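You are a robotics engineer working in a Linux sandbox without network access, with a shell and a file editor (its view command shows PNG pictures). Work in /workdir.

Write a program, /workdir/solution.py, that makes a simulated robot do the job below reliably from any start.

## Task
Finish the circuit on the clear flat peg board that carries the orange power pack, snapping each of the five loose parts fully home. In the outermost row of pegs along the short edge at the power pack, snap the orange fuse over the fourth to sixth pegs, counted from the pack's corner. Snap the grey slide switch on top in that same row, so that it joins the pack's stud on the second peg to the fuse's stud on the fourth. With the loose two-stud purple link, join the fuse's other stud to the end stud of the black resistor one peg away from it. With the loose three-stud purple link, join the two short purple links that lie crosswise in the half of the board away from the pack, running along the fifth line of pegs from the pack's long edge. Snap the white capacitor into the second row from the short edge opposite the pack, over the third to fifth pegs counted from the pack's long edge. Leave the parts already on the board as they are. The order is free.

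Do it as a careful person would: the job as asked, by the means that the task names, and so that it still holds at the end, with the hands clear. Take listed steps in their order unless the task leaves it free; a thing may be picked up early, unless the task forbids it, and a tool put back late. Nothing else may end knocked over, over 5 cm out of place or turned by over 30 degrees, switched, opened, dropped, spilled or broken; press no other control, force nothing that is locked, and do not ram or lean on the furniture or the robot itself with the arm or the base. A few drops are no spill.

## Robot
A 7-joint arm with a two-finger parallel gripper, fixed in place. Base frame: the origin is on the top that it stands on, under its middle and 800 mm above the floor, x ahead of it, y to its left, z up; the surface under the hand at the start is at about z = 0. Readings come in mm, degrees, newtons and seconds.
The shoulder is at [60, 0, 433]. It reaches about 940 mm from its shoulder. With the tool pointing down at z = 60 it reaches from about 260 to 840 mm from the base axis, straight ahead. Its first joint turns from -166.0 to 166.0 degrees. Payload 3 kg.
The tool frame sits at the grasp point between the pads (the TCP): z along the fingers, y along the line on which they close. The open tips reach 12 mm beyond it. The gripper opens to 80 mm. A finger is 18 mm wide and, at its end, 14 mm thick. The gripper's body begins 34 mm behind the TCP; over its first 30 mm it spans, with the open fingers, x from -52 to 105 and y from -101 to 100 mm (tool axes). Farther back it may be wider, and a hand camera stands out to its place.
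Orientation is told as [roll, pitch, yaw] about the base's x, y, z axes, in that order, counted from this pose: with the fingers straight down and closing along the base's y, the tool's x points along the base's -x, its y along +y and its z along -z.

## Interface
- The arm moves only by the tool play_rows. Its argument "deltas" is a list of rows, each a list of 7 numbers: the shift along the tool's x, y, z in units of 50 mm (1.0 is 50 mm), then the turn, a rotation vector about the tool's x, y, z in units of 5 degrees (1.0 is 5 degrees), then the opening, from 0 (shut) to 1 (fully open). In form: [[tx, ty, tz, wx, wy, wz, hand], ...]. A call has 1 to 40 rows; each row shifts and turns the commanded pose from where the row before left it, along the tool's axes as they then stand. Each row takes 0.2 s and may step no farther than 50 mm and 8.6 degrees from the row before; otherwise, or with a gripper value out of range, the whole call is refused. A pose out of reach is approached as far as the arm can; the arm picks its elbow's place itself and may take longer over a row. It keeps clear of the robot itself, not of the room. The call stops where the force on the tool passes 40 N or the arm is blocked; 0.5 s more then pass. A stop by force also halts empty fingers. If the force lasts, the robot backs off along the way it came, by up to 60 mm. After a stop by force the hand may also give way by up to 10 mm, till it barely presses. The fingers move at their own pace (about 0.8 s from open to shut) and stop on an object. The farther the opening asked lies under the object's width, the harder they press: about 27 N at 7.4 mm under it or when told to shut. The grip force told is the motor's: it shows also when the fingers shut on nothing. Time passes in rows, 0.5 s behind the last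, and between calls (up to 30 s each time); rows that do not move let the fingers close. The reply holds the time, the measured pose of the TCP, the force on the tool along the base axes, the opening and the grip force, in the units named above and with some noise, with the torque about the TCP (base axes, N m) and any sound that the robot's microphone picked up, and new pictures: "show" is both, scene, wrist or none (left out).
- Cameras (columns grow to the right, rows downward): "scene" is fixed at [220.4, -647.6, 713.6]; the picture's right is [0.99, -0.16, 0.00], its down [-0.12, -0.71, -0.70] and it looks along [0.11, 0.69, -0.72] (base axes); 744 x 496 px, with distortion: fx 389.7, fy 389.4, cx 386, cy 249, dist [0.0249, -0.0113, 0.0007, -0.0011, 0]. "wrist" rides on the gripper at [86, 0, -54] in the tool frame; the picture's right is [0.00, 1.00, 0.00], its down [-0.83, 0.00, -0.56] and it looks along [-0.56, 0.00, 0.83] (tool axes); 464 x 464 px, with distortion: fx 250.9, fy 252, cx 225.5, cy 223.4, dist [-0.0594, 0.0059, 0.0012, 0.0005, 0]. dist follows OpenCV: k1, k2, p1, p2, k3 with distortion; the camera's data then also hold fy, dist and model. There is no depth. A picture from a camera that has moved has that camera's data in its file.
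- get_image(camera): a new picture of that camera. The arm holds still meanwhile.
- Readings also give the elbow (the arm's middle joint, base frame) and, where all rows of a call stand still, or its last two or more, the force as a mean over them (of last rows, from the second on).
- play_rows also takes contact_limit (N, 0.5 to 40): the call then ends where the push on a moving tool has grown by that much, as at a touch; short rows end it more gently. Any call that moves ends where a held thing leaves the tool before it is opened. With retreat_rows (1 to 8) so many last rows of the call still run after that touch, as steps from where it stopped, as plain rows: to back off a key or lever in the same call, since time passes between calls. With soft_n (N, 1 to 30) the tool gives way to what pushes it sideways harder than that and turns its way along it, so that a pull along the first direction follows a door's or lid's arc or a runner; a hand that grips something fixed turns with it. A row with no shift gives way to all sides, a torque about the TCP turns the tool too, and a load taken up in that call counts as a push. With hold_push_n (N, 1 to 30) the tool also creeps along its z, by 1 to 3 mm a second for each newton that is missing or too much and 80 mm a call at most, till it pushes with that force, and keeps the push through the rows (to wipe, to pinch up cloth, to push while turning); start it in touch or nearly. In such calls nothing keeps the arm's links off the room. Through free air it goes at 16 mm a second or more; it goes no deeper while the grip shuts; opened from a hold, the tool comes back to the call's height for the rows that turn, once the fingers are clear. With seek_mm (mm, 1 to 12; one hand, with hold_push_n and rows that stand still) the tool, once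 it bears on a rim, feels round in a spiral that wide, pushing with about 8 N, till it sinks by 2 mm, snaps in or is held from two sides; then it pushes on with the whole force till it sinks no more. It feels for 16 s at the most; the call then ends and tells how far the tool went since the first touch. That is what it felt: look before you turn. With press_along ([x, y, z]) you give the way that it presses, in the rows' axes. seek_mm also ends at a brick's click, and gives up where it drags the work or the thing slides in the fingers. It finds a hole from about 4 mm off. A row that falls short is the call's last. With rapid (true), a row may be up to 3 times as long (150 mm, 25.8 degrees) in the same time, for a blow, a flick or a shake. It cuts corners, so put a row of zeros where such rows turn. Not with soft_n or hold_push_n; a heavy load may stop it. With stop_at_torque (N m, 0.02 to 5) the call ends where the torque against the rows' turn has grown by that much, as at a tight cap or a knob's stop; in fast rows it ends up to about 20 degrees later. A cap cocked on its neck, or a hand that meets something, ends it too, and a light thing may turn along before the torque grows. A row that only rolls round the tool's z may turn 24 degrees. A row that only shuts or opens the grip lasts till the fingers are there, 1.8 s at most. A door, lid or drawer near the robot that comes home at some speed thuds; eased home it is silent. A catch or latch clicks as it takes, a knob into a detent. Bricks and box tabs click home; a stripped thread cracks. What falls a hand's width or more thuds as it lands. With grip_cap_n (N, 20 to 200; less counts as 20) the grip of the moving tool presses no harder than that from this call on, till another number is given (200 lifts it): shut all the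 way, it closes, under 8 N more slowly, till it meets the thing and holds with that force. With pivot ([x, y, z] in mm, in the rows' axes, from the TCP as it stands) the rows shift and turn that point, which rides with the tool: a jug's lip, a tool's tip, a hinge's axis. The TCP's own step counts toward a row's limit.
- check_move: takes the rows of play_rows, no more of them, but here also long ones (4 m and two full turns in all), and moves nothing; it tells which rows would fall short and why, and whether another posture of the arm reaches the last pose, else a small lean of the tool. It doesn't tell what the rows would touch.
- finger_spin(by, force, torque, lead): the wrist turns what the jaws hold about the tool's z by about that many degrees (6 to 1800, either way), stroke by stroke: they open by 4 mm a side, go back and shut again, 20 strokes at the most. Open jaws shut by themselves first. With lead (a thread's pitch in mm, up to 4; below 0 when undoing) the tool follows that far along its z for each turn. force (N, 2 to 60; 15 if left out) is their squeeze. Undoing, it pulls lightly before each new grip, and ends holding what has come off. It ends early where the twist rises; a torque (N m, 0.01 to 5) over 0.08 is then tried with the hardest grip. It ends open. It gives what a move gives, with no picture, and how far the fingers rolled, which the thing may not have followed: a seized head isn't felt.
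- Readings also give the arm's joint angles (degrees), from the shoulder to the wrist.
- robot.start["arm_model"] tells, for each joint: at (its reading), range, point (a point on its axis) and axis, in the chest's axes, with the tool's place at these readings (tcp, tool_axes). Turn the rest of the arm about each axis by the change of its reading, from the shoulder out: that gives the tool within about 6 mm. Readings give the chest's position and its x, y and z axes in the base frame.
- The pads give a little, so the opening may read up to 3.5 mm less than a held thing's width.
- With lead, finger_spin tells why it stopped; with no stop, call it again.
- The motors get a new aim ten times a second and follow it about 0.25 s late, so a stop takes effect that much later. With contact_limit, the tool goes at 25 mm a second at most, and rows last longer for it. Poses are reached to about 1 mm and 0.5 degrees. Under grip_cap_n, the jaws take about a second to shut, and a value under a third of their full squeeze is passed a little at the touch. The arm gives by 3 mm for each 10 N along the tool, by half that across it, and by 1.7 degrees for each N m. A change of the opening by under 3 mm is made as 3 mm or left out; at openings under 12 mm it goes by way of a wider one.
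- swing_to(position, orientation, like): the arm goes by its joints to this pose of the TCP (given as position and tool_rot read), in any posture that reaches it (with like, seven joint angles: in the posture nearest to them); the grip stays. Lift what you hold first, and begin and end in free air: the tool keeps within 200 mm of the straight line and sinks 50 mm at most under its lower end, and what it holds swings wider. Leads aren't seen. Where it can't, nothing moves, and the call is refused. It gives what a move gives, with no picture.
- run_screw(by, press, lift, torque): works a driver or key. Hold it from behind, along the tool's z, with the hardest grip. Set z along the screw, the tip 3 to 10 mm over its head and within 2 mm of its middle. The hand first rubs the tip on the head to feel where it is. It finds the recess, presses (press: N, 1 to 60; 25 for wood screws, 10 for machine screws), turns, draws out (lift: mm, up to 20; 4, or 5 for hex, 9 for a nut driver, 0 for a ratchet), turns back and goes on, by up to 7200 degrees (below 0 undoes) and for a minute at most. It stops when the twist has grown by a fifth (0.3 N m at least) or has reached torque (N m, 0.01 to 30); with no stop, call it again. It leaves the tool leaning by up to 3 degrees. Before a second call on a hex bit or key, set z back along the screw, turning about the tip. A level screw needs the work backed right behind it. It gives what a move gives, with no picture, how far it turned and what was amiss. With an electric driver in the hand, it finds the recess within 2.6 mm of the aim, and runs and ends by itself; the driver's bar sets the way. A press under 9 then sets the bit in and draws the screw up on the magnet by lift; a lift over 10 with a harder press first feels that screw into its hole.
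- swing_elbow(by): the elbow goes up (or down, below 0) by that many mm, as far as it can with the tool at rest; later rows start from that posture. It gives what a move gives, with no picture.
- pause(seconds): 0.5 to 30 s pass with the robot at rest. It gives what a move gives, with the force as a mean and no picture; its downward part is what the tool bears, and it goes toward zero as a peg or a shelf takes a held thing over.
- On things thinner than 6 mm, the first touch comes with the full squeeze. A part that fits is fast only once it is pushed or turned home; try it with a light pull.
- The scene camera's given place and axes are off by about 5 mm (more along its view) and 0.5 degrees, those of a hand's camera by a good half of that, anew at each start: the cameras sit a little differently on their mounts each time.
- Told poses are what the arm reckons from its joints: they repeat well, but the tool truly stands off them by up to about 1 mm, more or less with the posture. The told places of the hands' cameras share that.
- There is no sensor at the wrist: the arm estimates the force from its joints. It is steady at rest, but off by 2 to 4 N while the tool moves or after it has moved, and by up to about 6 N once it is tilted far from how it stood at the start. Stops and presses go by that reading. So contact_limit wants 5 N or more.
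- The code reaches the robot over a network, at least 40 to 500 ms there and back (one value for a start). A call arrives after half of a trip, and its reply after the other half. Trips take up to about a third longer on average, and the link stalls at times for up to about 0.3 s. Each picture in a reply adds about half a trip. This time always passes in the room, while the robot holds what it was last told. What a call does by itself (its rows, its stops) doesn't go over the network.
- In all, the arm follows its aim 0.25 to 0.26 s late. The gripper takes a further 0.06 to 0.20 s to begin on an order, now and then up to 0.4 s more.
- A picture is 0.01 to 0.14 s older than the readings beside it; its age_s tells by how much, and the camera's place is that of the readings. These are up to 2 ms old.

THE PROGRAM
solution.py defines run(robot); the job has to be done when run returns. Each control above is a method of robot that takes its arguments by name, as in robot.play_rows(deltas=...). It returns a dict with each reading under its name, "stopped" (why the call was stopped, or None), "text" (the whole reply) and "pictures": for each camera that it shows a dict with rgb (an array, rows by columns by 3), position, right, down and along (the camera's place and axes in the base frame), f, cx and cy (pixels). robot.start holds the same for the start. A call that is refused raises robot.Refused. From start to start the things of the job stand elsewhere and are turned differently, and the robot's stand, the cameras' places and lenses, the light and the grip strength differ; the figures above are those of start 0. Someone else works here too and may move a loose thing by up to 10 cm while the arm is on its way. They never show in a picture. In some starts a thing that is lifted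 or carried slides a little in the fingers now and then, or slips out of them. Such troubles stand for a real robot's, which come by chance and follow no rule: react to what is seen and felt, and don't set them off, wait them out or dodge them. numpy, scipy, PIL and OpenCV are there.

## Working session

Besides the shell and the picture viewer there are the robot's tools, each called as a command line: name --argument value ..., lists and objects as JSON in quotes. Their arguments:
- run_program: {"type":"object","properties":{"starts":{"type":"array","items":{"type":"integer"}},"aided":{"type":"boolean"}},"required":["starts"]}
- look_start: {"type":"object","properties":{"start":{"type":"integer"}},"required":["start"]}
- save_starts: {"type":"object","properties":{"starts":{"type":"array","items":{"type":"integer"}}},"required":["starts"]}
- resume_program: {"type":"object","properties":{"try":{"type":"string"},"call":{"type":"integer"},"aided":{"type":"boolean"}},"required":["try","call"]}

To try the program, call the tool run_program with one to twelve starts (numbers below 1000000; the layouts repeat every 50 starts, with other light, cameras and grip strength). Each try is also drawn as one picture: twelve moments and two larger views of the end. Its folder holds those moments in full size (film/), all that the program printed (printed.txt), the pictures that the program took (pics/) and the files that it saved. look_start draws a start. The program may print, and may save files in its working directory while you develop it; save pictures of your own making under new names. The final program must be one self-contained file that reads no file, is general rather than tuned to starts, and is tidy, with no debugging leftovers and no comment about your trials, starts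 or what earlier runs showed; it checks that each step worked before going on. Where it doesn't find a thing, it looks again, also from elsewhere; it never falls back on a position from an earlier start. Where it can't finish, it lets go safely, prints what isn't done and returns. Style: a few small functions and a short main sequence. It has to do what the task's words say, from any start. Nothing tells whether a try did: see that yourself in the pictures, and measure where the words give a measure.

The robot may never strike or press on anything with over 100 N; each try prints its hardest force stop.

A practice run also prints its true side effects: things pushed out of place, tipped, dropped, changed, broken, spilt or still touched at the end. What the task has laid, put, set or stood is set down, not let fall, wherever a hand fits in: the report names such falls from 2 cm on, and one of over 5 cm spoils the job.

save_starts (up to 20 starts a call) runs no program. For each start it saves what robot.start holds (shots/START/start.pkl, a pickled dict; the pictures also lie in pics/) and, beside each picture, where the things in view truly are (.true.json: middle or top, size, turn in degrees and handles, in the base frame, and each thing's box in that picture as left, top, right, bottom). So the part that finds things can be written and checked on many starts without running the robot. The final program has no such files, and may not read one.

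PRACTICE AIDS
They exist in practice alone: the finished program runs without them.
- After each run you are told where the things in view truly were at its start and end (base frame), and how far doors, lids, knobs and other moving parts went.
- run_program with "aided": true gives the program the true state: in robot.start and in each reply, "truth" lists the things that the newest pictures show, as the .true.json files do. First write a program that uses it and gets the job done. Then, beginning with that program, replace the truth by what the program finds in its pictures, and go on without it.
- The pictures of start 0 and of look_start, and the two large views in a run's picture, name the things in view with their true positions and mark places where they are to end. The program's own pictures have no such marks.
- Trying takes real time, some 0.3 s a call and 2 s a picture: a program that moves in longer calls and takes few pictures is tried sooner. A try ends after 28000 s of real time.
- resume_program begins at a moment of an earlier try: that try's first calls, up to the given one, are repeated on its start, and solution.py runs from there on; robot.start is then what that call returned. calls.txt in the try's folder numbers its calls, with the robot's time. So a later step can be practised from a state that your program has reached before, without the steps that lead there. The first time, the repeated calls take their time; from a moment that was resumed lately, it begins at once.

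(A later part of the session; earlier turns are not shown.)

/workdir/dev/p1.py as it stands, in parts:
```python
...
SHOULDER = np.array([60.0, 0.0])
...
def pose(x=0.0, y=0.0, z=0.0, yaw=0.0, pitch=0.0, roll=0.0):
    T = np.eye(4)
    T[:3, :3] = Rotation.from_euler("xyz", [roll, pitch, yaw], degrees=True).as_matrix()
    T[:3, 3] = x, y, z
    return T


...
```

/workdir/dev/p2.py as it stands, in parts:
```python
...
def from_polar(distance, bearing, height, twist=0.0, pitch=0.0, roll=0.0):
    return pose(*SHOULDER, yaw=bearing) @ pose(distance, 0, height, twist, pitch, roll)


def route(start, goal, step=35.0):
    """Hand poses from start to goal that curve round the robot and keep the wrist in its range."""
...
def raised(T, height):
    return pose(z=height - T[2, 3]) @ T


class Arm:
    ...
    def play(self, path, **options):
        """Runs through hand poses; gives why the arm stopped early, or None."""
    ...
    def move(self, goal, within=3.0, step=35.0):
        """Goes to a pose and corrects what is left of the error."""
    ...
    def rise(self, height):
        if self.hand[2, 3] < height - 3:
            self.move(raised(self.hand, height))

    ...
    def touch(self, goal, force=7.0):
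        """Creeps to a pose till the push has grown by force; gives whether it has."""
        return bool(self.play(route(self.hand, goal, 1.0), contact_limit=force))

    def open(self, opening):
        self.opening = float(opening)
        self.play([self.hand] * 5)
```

```bash
cd /workdir; cut -c1-260 runs/007_start13/log.txt | head -150
```

```text
#1 survey/find_board PIC scene
#2 look_from/travel/rise/move t10.9 [491.2, 199.7, 270.3] [0.0, 0.0, 0.0] F [-0.6, -0.9, -1.4] w 79.9 0.2 
#3 survey/look_from/travel/move t14.6 [473.0, 560.8, 269.6] [0.2, -0.1, -36.4] F [-0.3, -1.2, -2.8] w 79.9 0.1 
#4 survey/look_from/travel/move t16.0 [473.2, 560.9, 269.8] [-0.3, 0.0, -36.4] F [-0.5, -1.5, -3.7] w 79.9 0.0 
#5 survey/look_from/look PIC wrist
#6 survey/look_from/travel/move t20.6 [473.1, 560.8, 270.8] [-0.2, -0.3, 53.9] F [1.5, -0.7, -1.6] w 79.9 0.1 
#7 survey/look_from/travel/move t22.0 [473.3, 560.8, 269.8] [0.4, 0.1, 53.8] F [2.0, -0.9, -1.2] w 79.9 0.1 
#8 survey/look_from/look PIC wrist
#9 survey/look_from/travel/move t26.5 [473.1, 561.0, 269.8] [0.2, 0.3, 143.4] F [-0.3, -1.8, -2.0] w 79.9 0.0 
#10 survey/look_from/travel/move t27.9 [473.2, 561.0, 269.9] [0.0, -0.1, 143.3] F [-0.6, -2.2, -2.2] w 79.9 0.0 
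#11 survey/look_from/look PIC wrist
#12 survey/look_from/travel/move t32.4 [473.1, 560.7, 269.9] [-0.2, 0.2, -126.1] F [0.1, -0.5, -1.2] w 79.9 0.1 
#13 survey/look_from/travel/move t33.8 [473.1, 560.7, 269.9] [0.3, 0.1, -126.2] F [0.3, -0.6, -1.0] w 79.9 0.1 
#14 survey/look_from/look PIC wrist
#15 survey/look_from/travel/move t38.6 [477.7, 558.5, 130.0] [-0.1, -0.2, -127.0] F [0.7, -0.7, -0.6] w 79.9 0.0 
#16 survey/look_from/look PIC wrist
#17 survey/look_from/travel/move t43.0 [479.0, 558.8, 130.2] [0.0, -0.3, 143.3] F [0.2, -1.3, -1.0] w 79.9 0.0 
#18 survey/look_from/look PIC wrist
#19 survey/look_from/travel/move t47.5 [479.5, 558.8, 130.6] [-0.3, -0.1, 52.9] F [0.1, -2.0, -1.5] w 79.9 0.0 
#20 survey/look_from/look PIC wrist
#21 survey/look_from/travel/move t51.9 [477.7, 558.5, 130.3] [0.0, 0.2, -36.7] F [-1.0, 0.0, -1.2] w 79.9 0.0 
#22 survey/look_from/look PIC wrist
   refine board [478.74 559.96   0.    33.43   0.     0.  ] d [ 0.78  0.87  0.   -1.57  0.    0.  ] ['32/32', '32/32', '32/32', '32/32', '32/32', '31/31', '32/32', '29/29'] [-0.93 -1.52  1.23 -0.88  0.3  -0.34]
   seen three-stud link [(1.37, [354.0, 319.0, 0.0, 90.0])]
   seen switch [(1.18, [131.0, 445.0, 0.0, 0.0])]
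   seen fuse [(1.51, [131.0, 525.0, 0.0, 0.0])]
   seen capacitor [(1.42, [129.0, 605.0, 0.0, 0.0])]
#23 look_from/travel/rise/move t69.5 [477.8, 559.0, 259.7] [0.0, 0.2, -36.6] F [-1.5, 0.8, -0.7] w 79.9 0.2 
#24 search/look_from/travel/move t72.4 [353.7, 319.3, 259.8] [-0.1, 0.0, -42.8] F [-0.3, 0.2, -2.3] w 79.9 0.1 
#25 survey/search/look_from/look PIC wrist
   seen two-stud link [(1.53, [230.0, 318.0, 0.0, 90.0]), (1.39, [349.0, 334.0, 0.0, 90.0]), (1.39, [350.0, 306.0, 0.0, 90.0])]
   seen three-stud link [(1.54, [349.0, 320.0, 0.0, 90.0])]
#26 pick/look_from/travel/move t78.3 [354.0, 319.2, 151.3] [0.0, 0.0, 47.4] F [-0.6, -0.1, 0.8] w 79.9 0.1 
#27 pick/look_from/look PIC wrist
   seen two-stud link [(1.63, [230.0, 318.0, 0.0, 90.0]), (1.5, [349.0, 334.0, 0.0, 90.0]), (1.5, [350.0, 306.0, 0.0, 90.0])]
   seen three-stud link [(1.66, [350.0, 320.0, 0.0, 90.0]), (1.19, [230.0, 332.0, 0.0, 90.0])]
#28 pick/travel/move t82.6 [349.3, 319.1, 109.4] [0.0, 0.1, 90.1] F [-0.6, -2.3, 0.6] w 26.7 0.0 
#29 pick/travel/move t84.1 [349.0, 319.6, 60.1] [-0.1, 0.0, 90.0] F [-1.7, -0.4, -1.7] w 26.7 0.0 
#30 pick/look PIC wrist
   refine three-stud link [349.89 319.96  -0.26  90.81   0.     0.  ] d [ 0.39 -0.39 -0.26  0.81  0.    0.  ] ['5/5'] 
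#31 pick/move t86.3 [350.1, 320.3, 26.2] [-0.2, 0.0, 90.5] F [1.5, -0.5, -2.5] w 26.7 0.1 
#32 pick/look PIC wrist
   refine three-stud link [349.86 319.99  -0.23  90.91   0.     0.  ] d [0.02 0.04 0.03 0.1  0.   0.  ] ['5/5'] 
#33 pick/move t88.5 [350.2, 320.4, 16.3] [0.2, -0.3, 91.0] F [1.0, -1.7, 0.2] w 26.7 0.1 
#34 pick/move t89.8 [350.2, 319.5, 15.8] [-0.1, 0.1, 91.0] F [0.7, -0.7, -0.6] w 26.7 0.0 
#35 pick/move t91.2 [350.2, 319.5, 15.8] [-0.1, 0.1, 91.0] F [0.7, -0.7, -0.7] w 26.7 0.1 
#36 pick/move t92.6 [349.6, 320.6, 15.9] [-0.1, 0.1, 91.0] F [0.8, -0.8, -0.5] w 26.7 0.0 
#37 pick/move t94.0 [349.2, 319.4, 16.0] [0.2, -0.3, 90.9] F [0.5, -0.5, -0.3] w 26.7 0.0 
#38 pick/touch t96.5 [350.2, 320.1, 12.4] [0.0, -0.3, 90.9] F [-0.1, 0.2, 0.2] w 26.7 0.1 stopped in row 8: the force on the tool changed by as much as was asked; the commanded pose now lies
#39 pick/move t97.9 [350.0, 320.3, 15.6] [0.1, 0.4, 91.0] F [-0.3, -0.5, -1.2] w 26.7 0.1 
#40 pick/move t99.4 [349.8, 320.1, 14.5] [0.2, 0.4, 91.0] F [-0.3, 0.0, -0.7] w 26.7 0.0 
#41 pick/move t100.8 [349.8, 320.3, 15.4] [0.0, -0.3, 90.4] F [0.6, -0.7, -0.8] w 26.7 0.0 
#42 pick/move t102.2 [349.8, 320.2, 15.3] [0.0, -0.3, 90.9] F [0.7, -0.4, -1.1] w 26.7 0.1 
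#43 pick/open t104.4 [349.8, 320.0, 15.2] [-0.3, 0.1, 90.9] F [0.1, 0.2, -0.3] w 12.2 29.7  mean force: [0.18, 0.03, -0.42]
#44 place/travel/rise/move t106.2 [349.7, 319.2, 89.9] [-0.2, 0.1, 91.0] F [0.8, -0.7, -2.0] w 12.2 30.0 
#45 place/travel/move t109.3 [478.2, 611.2, 90.6] [-0.2, -0.1, 123.5] F [0.2, 0.1, -0.6] w 12.2 29.9 
#46 place/travel/move t110.9 [478.9, 609.9, 41.7] [0.1, -0.1, 123.5] F [0.2, -0.4, -0.3] w 12.2 29.6 
#47 place/look PIC wrist
   refine board [479.52 559.82   0.    33.43   0.     0.  ] d [ 0.58 -0.55  0.   -0.    0.    0.  ] ['17/17'] 
   refine three-stud link [479.42 608.42  26.84 124.36   0.34   0.1 ] d [-1.56  0.36 -0.26  0.86  0.44 -0.  ] ['5/5'] 
#48 place/move t113.3 [479.2, 611.7, 32.2] [0.0, -0.2, 122.5] F [-0.2, -0.8, 0.9] w 12.2 29.6 
#49 place/move t114.7 [479.3, 611.6, 32.4] [0.0, -0.7, 122.4] F [-0.1, -0.8, 0.3] w 12.2 29.7 
#50 place/move t116.0 [479.5, 611.7, 31.2] [0.1, -0.7, 122.5] F [-0.2, -0.9, 0.6] w 12.2 29.8 
#51 place/move t117.4 [479.4, 612.1, 32.5] [0.0, -0.2, 123.0] F [-0.5, -0.8, -0.7] w 12.2 30.4 
#52 place/move t118.8 [479.5, 612.0, 31.3] [0.0, -0.2, 122.5] F [-0.7, -0.9, -1.5] w 12.2 30.0 
#53 place/look PIC wrist
   refine board [479.67 559.78   0.    33.45   0.     0.  ] d [ 0.11 -0.11  0.    0.02  0.    0.  ] ['13/13'] 
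   refine three-stud link [480.01 610.79  16.39 123.33   0.35  -0.  ] d [ 0.2  -0.15 -0.04 -0.03  0.11 -0.  ] ['5/5'] 
#54 place/move t121.1 [479.0, 611.0, 32.3] [0.1, -0.7, 122.4] F [-1.5, -0.5, -3.7] w 12.2 30.6 
#55 place/move t122.5 [479.9, 611.8, 31.2] [0.0, -0.7, 122.5] F [-1.4, -0.9, -3.3] w 12.2 29.5 
#56 place/move t123.8 [478.9, 611.0, 32.2] [0.1, -0.7, 122.9] F [-1.1, -0.3, -2.7] w 12.2 30.0 
#57 place/move t125.3 [479.5, 611.6, 32.1] [0.0, -0.2, 122.5] F [-0.6, -0.7, -2.3] w 12.2 29.8 
#58 place/move t126.7 [479.9, 611.4, 32.1] [0.0, -0.7, 122.4] F [0.3, 0.3, -2.2] w 12.2 30.1 
#59 place/touch t129.5 [479.7, 611.3, 28.6] [0.0, -0.7, 122.9] F [-0.2, -0.5, -2.2] w 12.2 30.0 stopped in row 8: the force on the tool changed by as much as was asked; the commanded pose now lies
#60 place/open t131.7 [479.7, 611.3, 28.6] [0.0, -0.7, 122.9] F [-0.1, 0.0, -3.4] w 17.0 0.0  mean force: [-0.11, -0.06, -3.3]
#61 place/move t133.2 [479.8, 611.2, 53.7] [0.0, -0.7, 122.9] F [-0.6, -1.9, -1.4] w 17.0 0.2 
#62 place/look PIC wrist
   refine board [479.48 560.13   0.    33.51   0.     0.  ] d [0.03 0.4  0.   0.06 0.   0.  ] ['19/20'] 
   refine three-stud link [479.7  611.03  13.36 123.66  -0.03   0.  ] d [ 0.31 -0.28  0.06  0.15 -0.03 -0.  ] ['5/5'] 
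#63 snap/open t136.3 [479.7, 611.2, 53.6] [0.0, -0.7, 122.9] F [-0.5, -1.8, -1.4] w 0.0 22.6  mean force: [-0.56, -1.78, -1.37]
#64 snap/move t137.7 [494.1, 587.3, 45.8] [0.0, 0.3, 123.5] F [-1.3, -1.5, -2.5] w 0.0 22.6 
#65 snap/move t139.1 [495.8, 587.7, 38.9] [0.0, -0.2, 123.5] F [-1.9, -2.6, -2.3] w 0.0 23.1 
#66 snap/move t140.5 [495.2, 586.7, 39.1] [0.0, -0.2, 123.5] F [-2.2, -2.4, -2.1] w 0.0 22.6 
#67 snap/move t141.9 [494.8, 587.3, 38.0] [0.0, 0.3, 123.5] F [-1.6, -2.6, -1.3] w 0.0 22.8 
#68 snap/move t143.3 [495.0, 587.4, 39.1] [0.0, 0.3, 123.5] F [-0.8, -2.6, -1.4] w 0.0 23.5 
#69 snap/touch t146.4 [495.5, 587.5, 34.5] [0.0, -0.2, 123.5] F [-0.9, -1.6, -0.5] w 0.0 23.4 stopped in row 10: the force on the tool changed by as much as was asked; the commanded pose now lie
#70 snap/touch t149.9 [497.7, 588.7, 33.7] [-0.4, -0.3, 123.5] F [-3.7, -7.2, 20.0] w 0.0 22.7 
#71 snap/move t151.3 [492.7, 585.4, 34.3] [0.0, 0.3, 123.5] F [0.6, 1.4, 0.4] w 0.0 22.5 
#72 snap/move t152.7 [494.9, 587.9, 44.8] [0.1, 0.3, 123.5] F [-1.0, -0.4, -2.2] w 0.0 22.6 
#73 snap/move t154.1 [495.5, 587.3, 45.7] [0.1, -0.2, 123.5] F [-1.5, -0.5, -1.8] w 0.0 23.0 
#74 snap/move t155.7 [463.5, 633.9, 45.7] [0.1, -0.2, 123.5] F [0.8, -0.7, -2.6] w 0.0 23.2 
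#75 snap/move t157.0 [464.2, 634.1, 39.0] [0.1, 0.3, 123.5] F [0.7, -1.4, -2.5] w 0.0 23.5 
#76 snap/touch t159.7 [465.1, 634.5, 34.7] [0.1, 0.3, 123.5] F [1.0, -1.4, -1.7] w 0.0 22.9 stopped in row 9: the force on the tool changed by as much as was asked; the commanded pose now lies
#77 snap/touch t163.5 [464.9, 635.2, 34.5] [-0.5, -0.4, 123.3] F [0.4, -0.9, -0.7] w 0.0 23.1 stopped in row 13: the force on the tool changed by as much as was asked; the commanded pose now lie
#78 snap/move t164.8 [463.6, 631.9, 44.6] [0.4, 0.2, 123.9] F [1.8, -0.3, -1.7] w 0.0 23.3 
#79 snap/move t166.2 [464.3, 634.5, 46.1] [-0.2, 0.1, 123.3] F [1.5, -0.5, -1.6] w 0.0 23.4 
#80 look_from/travel/rise/move t168.0 [464.0, 634.2, 149.5] [-0.1, 0.1, 123.4] F [0.6, -0.2, 0.1] w 0.0 22.7 
#81 pick/look_from/travel/move t171.5 [131.7, 525.4, 150.6] [0.1, -0.2, 82.3] F [1.9, -0.5, -0.7] w 0.0 23.2 
#82 pick/look_from/look PIC wrist
   seen fuse [(1.68, [130.0, 530.0, 0.0, 0.0])]
#83 pick/travel/move t176.6 [105.2, 529.0, 109.1] [0.1, 0.0, -179.8] F [1.9, -1.3, 0.9] w 35.9 0.0 
#84 pick/travel/move t178.2 [106.5, 529.5, 60.6] [0.1, 0.0, -179.9] F [0.6, 0.4, 0.3] w 35.9 0.0 
#85 pick/look PIC wrist
   refine fuse [130.21 529.96   0.11   0.96   0.     0.  ] d [0.48 0.22 0.11 0.96 0.   0.  ] ['4/4'] 
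#86 pick/move t180.4 [106.0, 530.2, 26.0] [0.0, 0.0, -179.4] F [0.9, 0.2, -1.1] w 35.9 0.0 
#87 pick/move t181.7 [106.2, 530.1, 26.0] [0.0, 0.1, -178.9] F [1.6, -0.1, -1.0] w 35.9 0.0 
#88 pick/move t183.1 [106.2, 530.2, 26.0] [0.0, 0.1, -178.9] F [1.5, -0.1, -1.1] w 35.9 0.0 
#89 pick/move t184.5 [106.0, 528.6, 25.9] [0.0, 0.1, -178.9] F [1.7, 0.8, -1.2] w 35.9 0.1 
#90 pick/move t185.9 [106.2, 529.6, 25.8] [-0.3, -0.2, -179.4] F [1.4, 0.5, -0.8] w 35.9 0.1 
#91 pick/look PIC wrist
   refine fuse [130.2  530.48   0.25   0.74   0.     0.  ] d [-0.01  0.52  0.14 -0.21  0.    0.  ] ['4/4'] 
#92 pick/move t188.1 [106.4, 530.1, 16.2] [0.0, 0.1, -179.4] F [0.7, 0.8, 0.3] w 35.9 0.1 
#93 pick/touch t190.6 [106.5, 529.8, 12.4] [0.0, 0.0, -179.4] F [0.9, 1.4, 1.1] w 35.9 0.0 stopped in row 8: the force on the tool changed by as much as was asked; the commanded pose now lies
#94 pick/move t192.0 [106.1, 530.8, 15.0] [0.0, 0.1, -178.9] F [0.4, 1.6, 0.4] w 35.9 0.2 
#95 pick/move t193.3 [105.7, 530.2, 15.3] [0.3, -0.3, -179.4] F [0.7, 1.8, 0.1] w 35.9 0.1 
#96 pick/move t194.8 [106.6, 530.0, 15.5] [0.0, 0.1, -179.4] F [0.4, 0.8, -0.5] w 35.9 0.0 
#97 pick/move t196.1 [106.5, 530.0, 15.5] [0.0, 0.1, -178.9] F [0.1, 0.5, -0.6] w 35.9 0.1 
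#98 pick/move t197.5 [105.9, 530.6, 15.2] [0.0, 0.1, -179.4] F [-0.3, 0.6, -0.6] w 35.9 0.0 
#99 pick/open t199.7 [106.0, 530.6, 15.2] [0.0, 0.0, -179.4] F [-0.3, 0.6, -0.7] w 21.3 30.1  mean force: [-0.32, 0.61, -0.65]
#100 place/travel/rise/move t201.5 [105.9, 530.1, 89.5] [0.1, 0.0, -179.4] F [-2.1, -0.4, -1.4] w 21.3 30.0 
#101 place/travel/move t203.6 [245.8, 546.8, 89.2] [-0.2, -0.1, -168.7] F [-1.0, -1.4, -2.1] w 0.0 22.9 stopped in row 5: the held thing left the tool; the commanded pose is now the measured one
!! SETBACK the arm was stopped (stopped in row 5: the held thing left the tool; the commanded pose is now the measured one)
Traceback (most recent call last):
  File "solution.py", line 628, in run
    try: _run(_spy)
         ~~~~^^^^^^
  File "solution.py", line 572, in run
    bench.place(seat, bench.pick(seat, side))
    ~~~~~~~~~~~^^^^^^^^^^^^^^^^^^^^^^^^^^^^^^
  File "solution.py", line 539, in place
    arm.travel(pose(z=15) @ self.board @ seated(seat) @ inv(held), 90)
    ~~~~~~~~~~^^^^^^^^^^^^^^^^^^^^^^^^^^^^^^^^^^^^^^^^^^^^^^^^^^^^^^^^
  File "solution.py", line 421, in travel
    self.move(raised(goal, max(height, goal[2, 3])), within=5.0)
    ~~~~~~~~~^^^^^^^^^^^^^^^^^^^^^^^^^^^^^^^^^^^^^^^^^^^^^^^^^^^
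  File "solution.py", line 407, in move
    raise Setback(f"the arm was stopped ({stopped})")
<run_path>.Setback: the arm was stopped (stopped in row 5: the held thing left the tool; the commanded pose is now the measured one)
```

View /workdir/runs/007_start13/film.png

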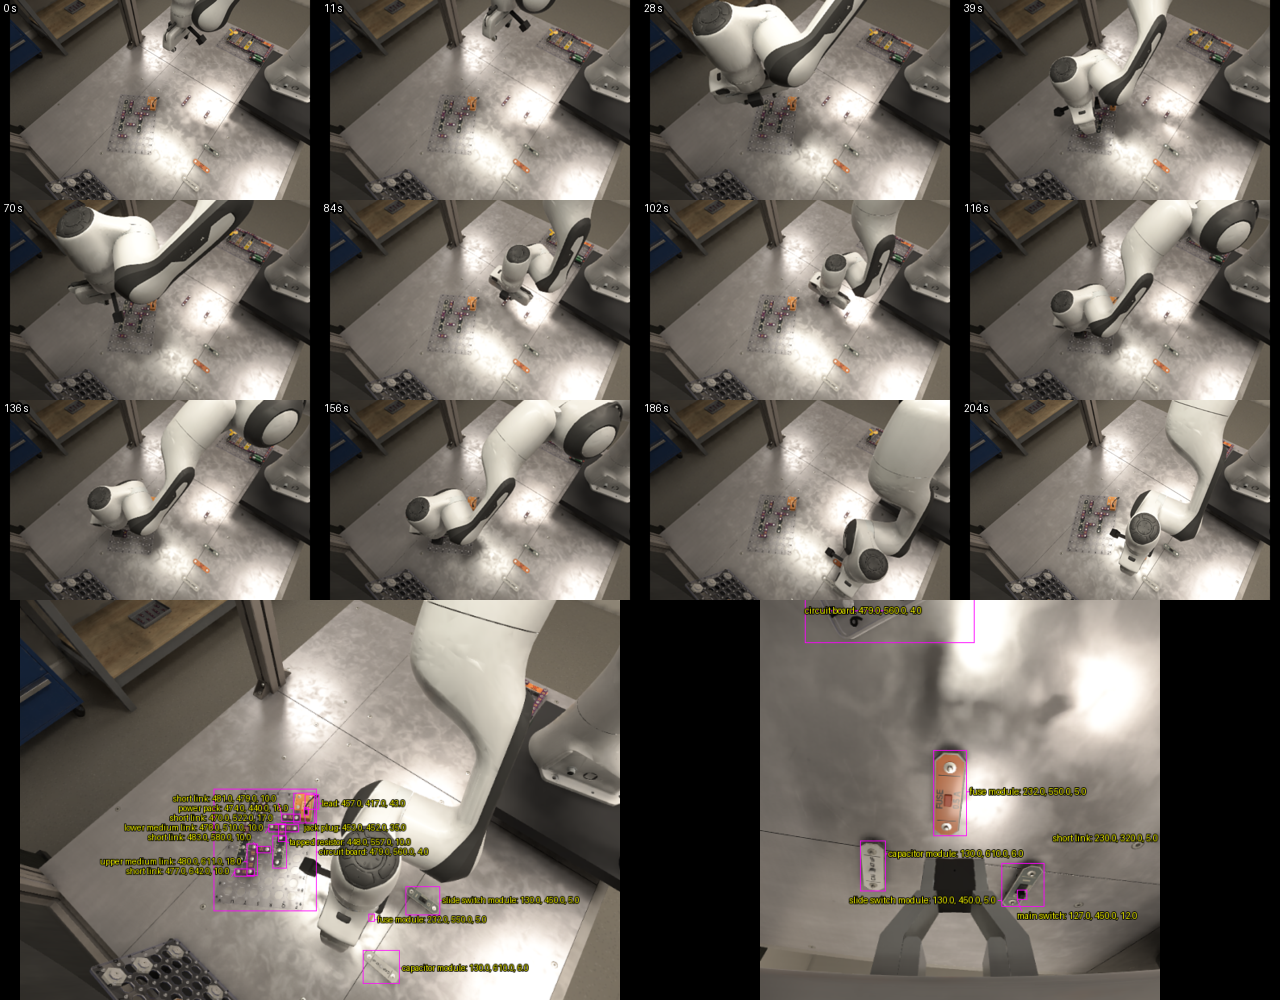

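```bash
cd /workdir; sed -n 58,72p runs/007_start13/calls.txt | cut -c1-200; cat > dev/x1.py <<'E'

def run(robot):
    arm = Arm(robot); arm.opening = 0
    arm.open(0)
    G = pose(479.7, 611.0, 0, 123.5)
    arm.move(raised(G, 39), 0.5)
    arm.touch(raised(G, 30), 6)
    for i in range(14):
        arm.play([pose(z=-2) @ arm.hand, pose(z=-2) @ arm.hand])
        r = arm.reply
        print(r["position"], r["tool_rot"], r["force"], [l for l in r["text"].split("\n") if "heard" in l])
        if r["force"][2] > 30: break
    arm.play(route(arm.hand, pose(z=40) @ arm.hand, 5))
    arm.move(raised(G, 39), 0.5)
    arm.touch(raised(G, 30), 6)
    print(arm.reply["position"])
    arm.rise(60)
E
cat dev/p1.py dev/p2.py dev/x1.py dev/dbg.py > solution.py
```

```text
58 126.7 s play_rows
59 129.5 s play_rows
60 131.7 s play_rows
61 133.2 s play_rows
62 133.7 s get_image
63 136.3 s play_rows
64 137.7 s play_rows
65 139.1 s play_rows
66 140.5 s play_rows
67 141.9 s play_rows
68 143.3 s play_rows
69 146.4 s play_rows
70 149.9 s play_rows
71 151.3 s play_rows
72 152.7 s play_rows
```

resume_program --try "runs/007_start13" --call 63 --aided true

```text
start 13: the program ran to its end; ended at 168 s after 19 calls; force stops 0; side effects: none; picture: runs/008_start13/film.png
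truly, at the start (base frame, mm): circuit board middle [479.0, 560.0, 4.0], turned 33.0 degrees; lead middle [457.0, 417.0, 43.0]; upper medium link middle [350.0, 320.0, 5.0], turned 0.0 degrees; jack plug middle [453.0, 452.0, 35.0], turned 33.0 degrees; power pack middle [474.0, 440.0, 16.0], turned 33.0 degrees; short link middle [481.0, 478.0, 10.0], turned 33.0 degrees; short link middle [230.0, 320.0, 5.0], turned 0.0 degrees; short link middle [548.0, 504.0, 17.0], turned 33.0 degrees; lower medium link middle [478.0, 510.0, 10.0], turned 33.0 degrees; short link middle [470.0, 521.0, 17.0], turned 33.0 degrees; tapped resistor middle [540.0, 516.0, 10.0], turned 33.0 degrees; resistor module middle [564.0, 531.0, 10.0], turned 33.0 degrees; tapped resistor middle [448.0, 557.0, 10.0], turned 33.0 degrees; short link middle [541.0, 567.0, 17.0], turned 33.0 degrees; short link middle [483.0, 579.0, 10.0], turned 33.0 degrees; fan middle [378.0, -185.0, 51.0], turned to -0.0 degrees (shut 0.0, open 360.0)
truly, at the end (base frame, mm): circuit board middle [479.0, 561.0, 4.0], turned 33.0 degrees; upper medium link middle [481.0, 612.0, 17.0], turned 33.0 degrees; short link middle [484.0, 581.0, 10.0], turned 33.0 degrees; short link middle [477.0, 643.0, 10.0], turned 33.0 degrees; tapped resistor middle [519.0, 603.0, 10.0], turned 33.0 degrees; tapped resistor middle [448.0, 558.0, 10.0], turned 33.0 degrees; short link middle [542.0, 568.0, 17.0], turned 33.0 degrees; short link middle [471.0, 523.0, 17.0], turned 33.0 degrees; lower medium link middle [478.0, 511.0, 10.0], turned 33.0 degrees; tapped resistor middle [541.0, 517.0, 10.0], turned 33.0 degrees; resistor module middle [564.0, 532.0, 10.0], turned 33.0 degrees; short link middle [548.0,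 506.0, 17.0], turned 33.0 degrees; short link middle [482.0, 480.0, 10.0], turned 33.0 degrees; power pack middle [474.0, 441.0, 16.0], turned 33.0 degrees; short link middle [340.0, 853.0, 110.0], turned 0.0 degrees; red led module middle [368.0, 865.0, 150.0], turned 0.0 degrees
truly, parts that move: fan turns from 0 (shut) to 360 (open) degrees: -0 at the start, -0 to -0 on the way, -0 at the end
[480.0, 611.6, 35.7] [-0.1, -0.2, 123.4] [-0.2, -0.6, 3.7] []
[480.5, 612.1, 35.5] [-0.1, -0.2, 123.4] [-1.9, -2.8, 7.6] []
[480.7, 612.4, 35.0] [-0.2, -0.2, 123.4] [-2.4, -3.9, 10.9] []
[481.0, 612.3, 34.8] [-0.2, -0.3, 123.4] [-2.8, -3.4, 12.5] []
[480.9, 612.1, 34.2] [-0.2, -0.2, 123.4] [-3.5, -6.0, 15.0] ['heard: snap']
[481.2, 612.5, 34.2] [-0.2, -0.2, 123.4] [-5.3, -8.7, 20.3] []
[481.1, 612.5, 34.2] [-0.2, -0.2, 123.4] [-6.1, -9.9, 22.4] []
[483.3, 614.2, 34.0] [-0.6, -0.3, 123.4] [-2.0, -5.7, 22.7] ['heard: pop']
[483.7, 614.6, 34.2] [-0.7, -0.3, 123.4] [-2.3, -6.0, 26.7] []
[484.1, 614.9, 34.1] [-0.6, -0.3, 123.4] [-4.3, -6.5, 30.0] []
[484.2, 615.1, 34.1] [-0.7, -0.3, 123.4] [-4.1, -9.0, 33.9] []
[480.2, 611.0, 34.4]
```

```bash
cd /workdir; cat > dev/x1.py <<'E'

def run(robot):
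    arm = Arm(robot); arm.opening = 0
    arm.open(0)
    G = pose(479.7, 611.0, 0, 123.5)
    arm.move(raised(G, 39), 0.8)
    rest = np.array(arm.reply["force"]); print(rest)
    arm.touch(raised(G, 30), 6)
    for i in range(16):
        push = arm.reply["force"] - rest
        T = pose(*0.2 * push[:2], -1.5) @ arm.hand
        arm.play([T, T])
        r = arm.reply
        print(r["position"], r["tool_rot"], r["force"], r["moment"], [l for l in r["text"].split("\n") if "heard" in l])
        if r["force"][2] > 30: break
    arm.play(route(arm.hand, pose(z=40) @ arm.hand, 5))
    print(arm.reply["position"], [l for l in arm.reply["text"].split("\n") if "heard" in l])
    arm.move(raised(G, 39), 0.8)
    arm.touch(raised(G, 30), 6)
    print(arm.reply["position"], arm.reply["stopped"])
    arm.rise(60)
E
cat dev/p1.py dev/p2.py dev/x1.py dev/dbg.py > solution.py
```

```text
(no output)
```

resume_program --try "runs/007_start13" --call 63 --aided true

```text
start 13: the program ran to its end; ended at 173 s after 23 calls; force stops 0; side effects: none; picture: runs/009_start13/film.png
truly, at the start (base frame, mm): circuit board middle [479.0, 560.0, 4.0], turned 33.0 degrees; lead middle [457.0, 417.0, 43.0]; upper medium link middle [350.0, 320.0, 5.0], turned 0.0 degrees; jack plug middle [453.0, 452.0, 35.0], turned 33.0 degrees; power pack middle [474.0, 440.0, 16.0], turned 33.0 degrees; short link middle [481.0, 478.0, 10.0], turned 33.0 degrees; short link middle [230.0, 320.0, 5.0], turned 0.0 degrees; short link middle [548.0, 504.0, 17.0], turned 33.0 degrees; lower medium link middle [478.0, 510.0, 10.0], turned 33.0 degrees; short link middle [470.0, 521.0, 17.0], turned 33.0 degrees; tapped resistor middle [540.0, 516.0, 10.0], turned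 33.0 degrees; resistor module middle [564.0, 531.0, 10.0], turned 33.0 degrees; tapped resistor middle [448.0, 557.0, 10.0], turned 33.0 degrees; short link middle [541.0, 567.0, 17.0], turned 33.0 degrees; short link middle [483.0, 579.0, 10.0], turned 33.0 degrees; fan middle [378.0, -185.0, 51.0], turned to -0.0 degrees (shut 0.0, open 360.0)
truly, at the end (base frame, mm): circuit board middle [479.0, 559.0, 4.0], turned 33.0 degrees; upper medium link middle [479.0, 610.0, 17.0], turned 34.0 degrees; short link middle [476.0, 641.0, 10.0], turned 33.0 degrees; short link middle [483.0, 579.0, 10.0], turned 33.0 degrees; tapped resistor middle [518.0, 601.0, 10.0], turned 33.0 degrees; tapped resistor middle [447.0, 556.0, 10.0], turned 33.0 degrees; short link middle [541.0, 566.0, 17.0], turned 33.0 degrees; short link middle [470.0, 521.0, 17.0], turned 33.0 degrees; lower medium link middle [478.0, 509.0, 10.0], turned 33.0 degrees; tapped resistor middle [540.0, 515.0, 10.0], turned 33.0 degrees; resistor module middle [564.0, 531.0, 10.0], turned 33.0 degrees; short link middle [548.0, 504.0, 17.0], turned 33.0 degrees; short link middle [481.0, 478.0, 10.0], turned 33.0 degrees; power pack middle [473.0, 439.0, 16.0], turned 33.0 degrees; short link middle [340.0, 853.0, 110.0], turned 0.0 degrees; red led module middle [368.0, 865.0, 150.0], turned 0.0 degrees
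truly, parts that move: fan turns from 0 (shut) to 360 (open) degrees: -0 at the start, -0 to -0 on the way, -0 at the end
[-1.8 -1.   0.2]
[479.9, 611.5, 35.7] [-0.1, 0.3, 123.4] [-2.4, -2.0, 3.1] [-0.01, -0.12, -0.04] []
[479.7, 611.5, 35.6] [-0.2, 0.3, 123.4] [-1.1, -1.6, 4.9] [0.01, -0.09, -0.05] []
[479.8, 611.4, 35.5] [-0.3, 0.2, 123.5] [-2.0, -0.8, 6.4] [0.04, -0.08, -0.05] []
[480.0, 612.3, 35.0] [-0.3, 0.3, 123.4] [-3.1, -3.7, 10.0] [-0.04, -0.12, -0.01] []
[480.0, 612.1, 35.1] [-0.4, 0.2, 123.4] [-2.8, -2.4, 11.6] [-0.02, -0.12, -0.04] []
[479.7, 612.0, 34.3] [-0.4, 0.2, 123.4] [-3.4, -2.9, 13.5] [0.03, -0.11, 0.0] ['heard: snap']
[479.8, 612.0, 34.2] [-0.4, 0.2, 123.4] [-4.3, -4.0, 15.5] [-0.02, -0.07, -0.01] []
[479.8, 612.0, 34.2] [-0.5, 0.2, 123.4] [-3.6, -3.9, 18.6] [0.0, -0.08, -0.02] []
[479.7, 611.9, 34.2] [-0.6, 0.2, 123.4] [-2.5, -3.0, 19.7] [0.02, -0.08, 0.01] []
[479.7, 611.9, 34.1] [-0.8, -0.1, 123.5] [-4.6, -3.6, 23.4] [0.0, -0.08, -0.02] []
[479.7, 611.9, 34.1] [-0.9, -0.1, 123.5] [-3.6, -2.4, 24.1] [0.03, -0.11, 0.0] []
[479.8, 611.9, 34.1] [-0.9, -0.1, 123.5] [-4.3, -3.6, 26.0] [0.01, -0.09, 0.01] []
[479.8, 611.9, 34.1] [-1.0, -0.1, 123.5] [-3.9, -3.5, 29.0] [0.01, -0.11, -0.01] []
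[479.6, 611.8, 34.1] [-1.1, -0.2, 123.4] [-2.9, -2.6, 30.0] [0.0, -0.12, -0.01] []
[479.7, 611.8, 34.0] [-1.2, -0.2, 123.4] [-4.1, -4.2, 34.0] [-0.01, -0.13, -0.02] []
[476.1, 605.7, 52.2] []
[480.1, 611.5, 34.8] stopped in row 9: the force on the tool changed by as much as was asked; the commanded pose now lies on the row's line, as far along as the tool got
```

```bash
cd /workdir; cat > dev/x1.py <<'E'

def rows_of(arm, path):
    tool, rows = np.diag([-1.0, 1, -1, 1]), []
    for start, end in zip([arm.hand] + path, path):
        step = tool @ inv(start) @ end @ tool
        rows.append([*(step[:3, 3] / 50).tolist(), *(Rotation.from_matrix(step[:3, :3]).as_rotvec(degrees=True) / 5).tolist(), 1.0])
    return rows
def run(robot):
    arm = Arm(robot)
    shown = 0
    for bearing in (0, 35):
      for twist in (-90, -35, 0, 35, 90, 145, 180):
        out = []
        for rs, leans in (((260, 245, 230, 215, 200, 185), (0, 10, 20)), ((750, 765, 780, 800, 820), (0, -10, -20))):
          if rs[0] > 700 and (bearing or twist not in (-90, 0, 90, 180)): continue
          for lean in leans:
            last = None
            for r in rs:
                G = pose(*SHOULDER, yaw=bearing) @ pose(r, 0, 13, 0, lean) @ pose(yaw=twist)
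                A = from_polar(400, bearing, 150, twist)
                path = route(arm.hand, A, 60)
                path = path[len(path) % 2::2] + [A, raised(G, 110), raised(G, 60), G]
                o = robot.check_move(deltas=rows_of(arm, path))
                ok = "short" not in o["text"]
                if shown < 1 or (shown < 2 and not ok): print(list(o), o["text"][:500]); shown += 1
                if not ok: break
                last = r
            out.append(last)
        print(bearing, twist, out)
E
cat dev/p1.py dev/p2.py dev/x1.py dev/dbg.py > solution.py
```

```text
(no output)
```

run_program --starts '[19]' --aided true

```text
start 19: the program ran to its end; ended at 25 s after 281 calls; force stops 0; side effects: none; picture: runs/010_start19/film.png
truly, at the start (base frame, mm): circuit board middle [522.0, -88.0, 4.0], turned -8.0 degrees; main switch middle [400.0, 223.0, 12.0], slid to 0.0 (shut 0.0, open 6.0); slide switch module middle [400.0, 220.0, 5.0], turned -90.0 degrees; fuse module middle [480.0, 220.0, 5.0], turned -90.0 degrees; capacitor module middle [560.0, 220.0, 6.0], turned -90.0 degrees; short link middle [270.0, 120.0, 5.0], turned -90.0 degrees; upper medium link middle [270.0, 0.0, 5.0], turned -90.0 degrees
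truly, at the end (base frame, mm): circuit board middle [522.0, -88.0, 4.0], turned -8.0 degrees; main switch middle [400.0, 223.0, 12.0], slid to 0.0 (shut 0.0, open 6.0); slide switch module middle [400.0, 220.0, 5.0], turned -90.0 degrees; fuse module middle [480.0, 220.0, 5.0], turned -90.0 degrees; capacitor module middle [560.0, 220.0, 6.0], turned -90.0 degrees; short link middle [270.0, 120.0, 5.0], turned -90.0 degrees; upper medium link middle [270.0, 0.0, 5.0], turned -90.0 degrees
truly, parts that move: main switch slides from 0 (shut) to 6 (open) mm: 0 at the start, 0 to 0 on the way, 0 at the end
['stopped', 'text', 'every row is in reach', 'truth', 'pictures'] every row is in reach
['stopped', 'text', 'would fall short', 'truth', 'pictures'] would fall short: row 8, 9, 10 (row 8: joint 4, 6 at its end (1 is at the shoulder); short by 12.0 mm and 0.0 degrees; another posture of the arm reaches the last pose)
0 -90 [215, 200, 185, 765, 800, 820]
0 -35 [200, 185, 185]
0 0 [215, 200, 185, 765, 800, 820]
0 35 [185, 185, 185]
0 90 [215, 200, 185, 765, 800, 820]
0 145 [185, 185, 185]
0 180 [185, 185, 185, 765, 800, 820]
35 -90 [230, 215, 200]
35 -35 [245, 230, 215]
35 0 [230, 215, 200]
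35 35 [230, 230, 215]
35 90 [230, 215, 200]
35 145 [185, 185, 185]
35 180 [200, 200, 185]
```

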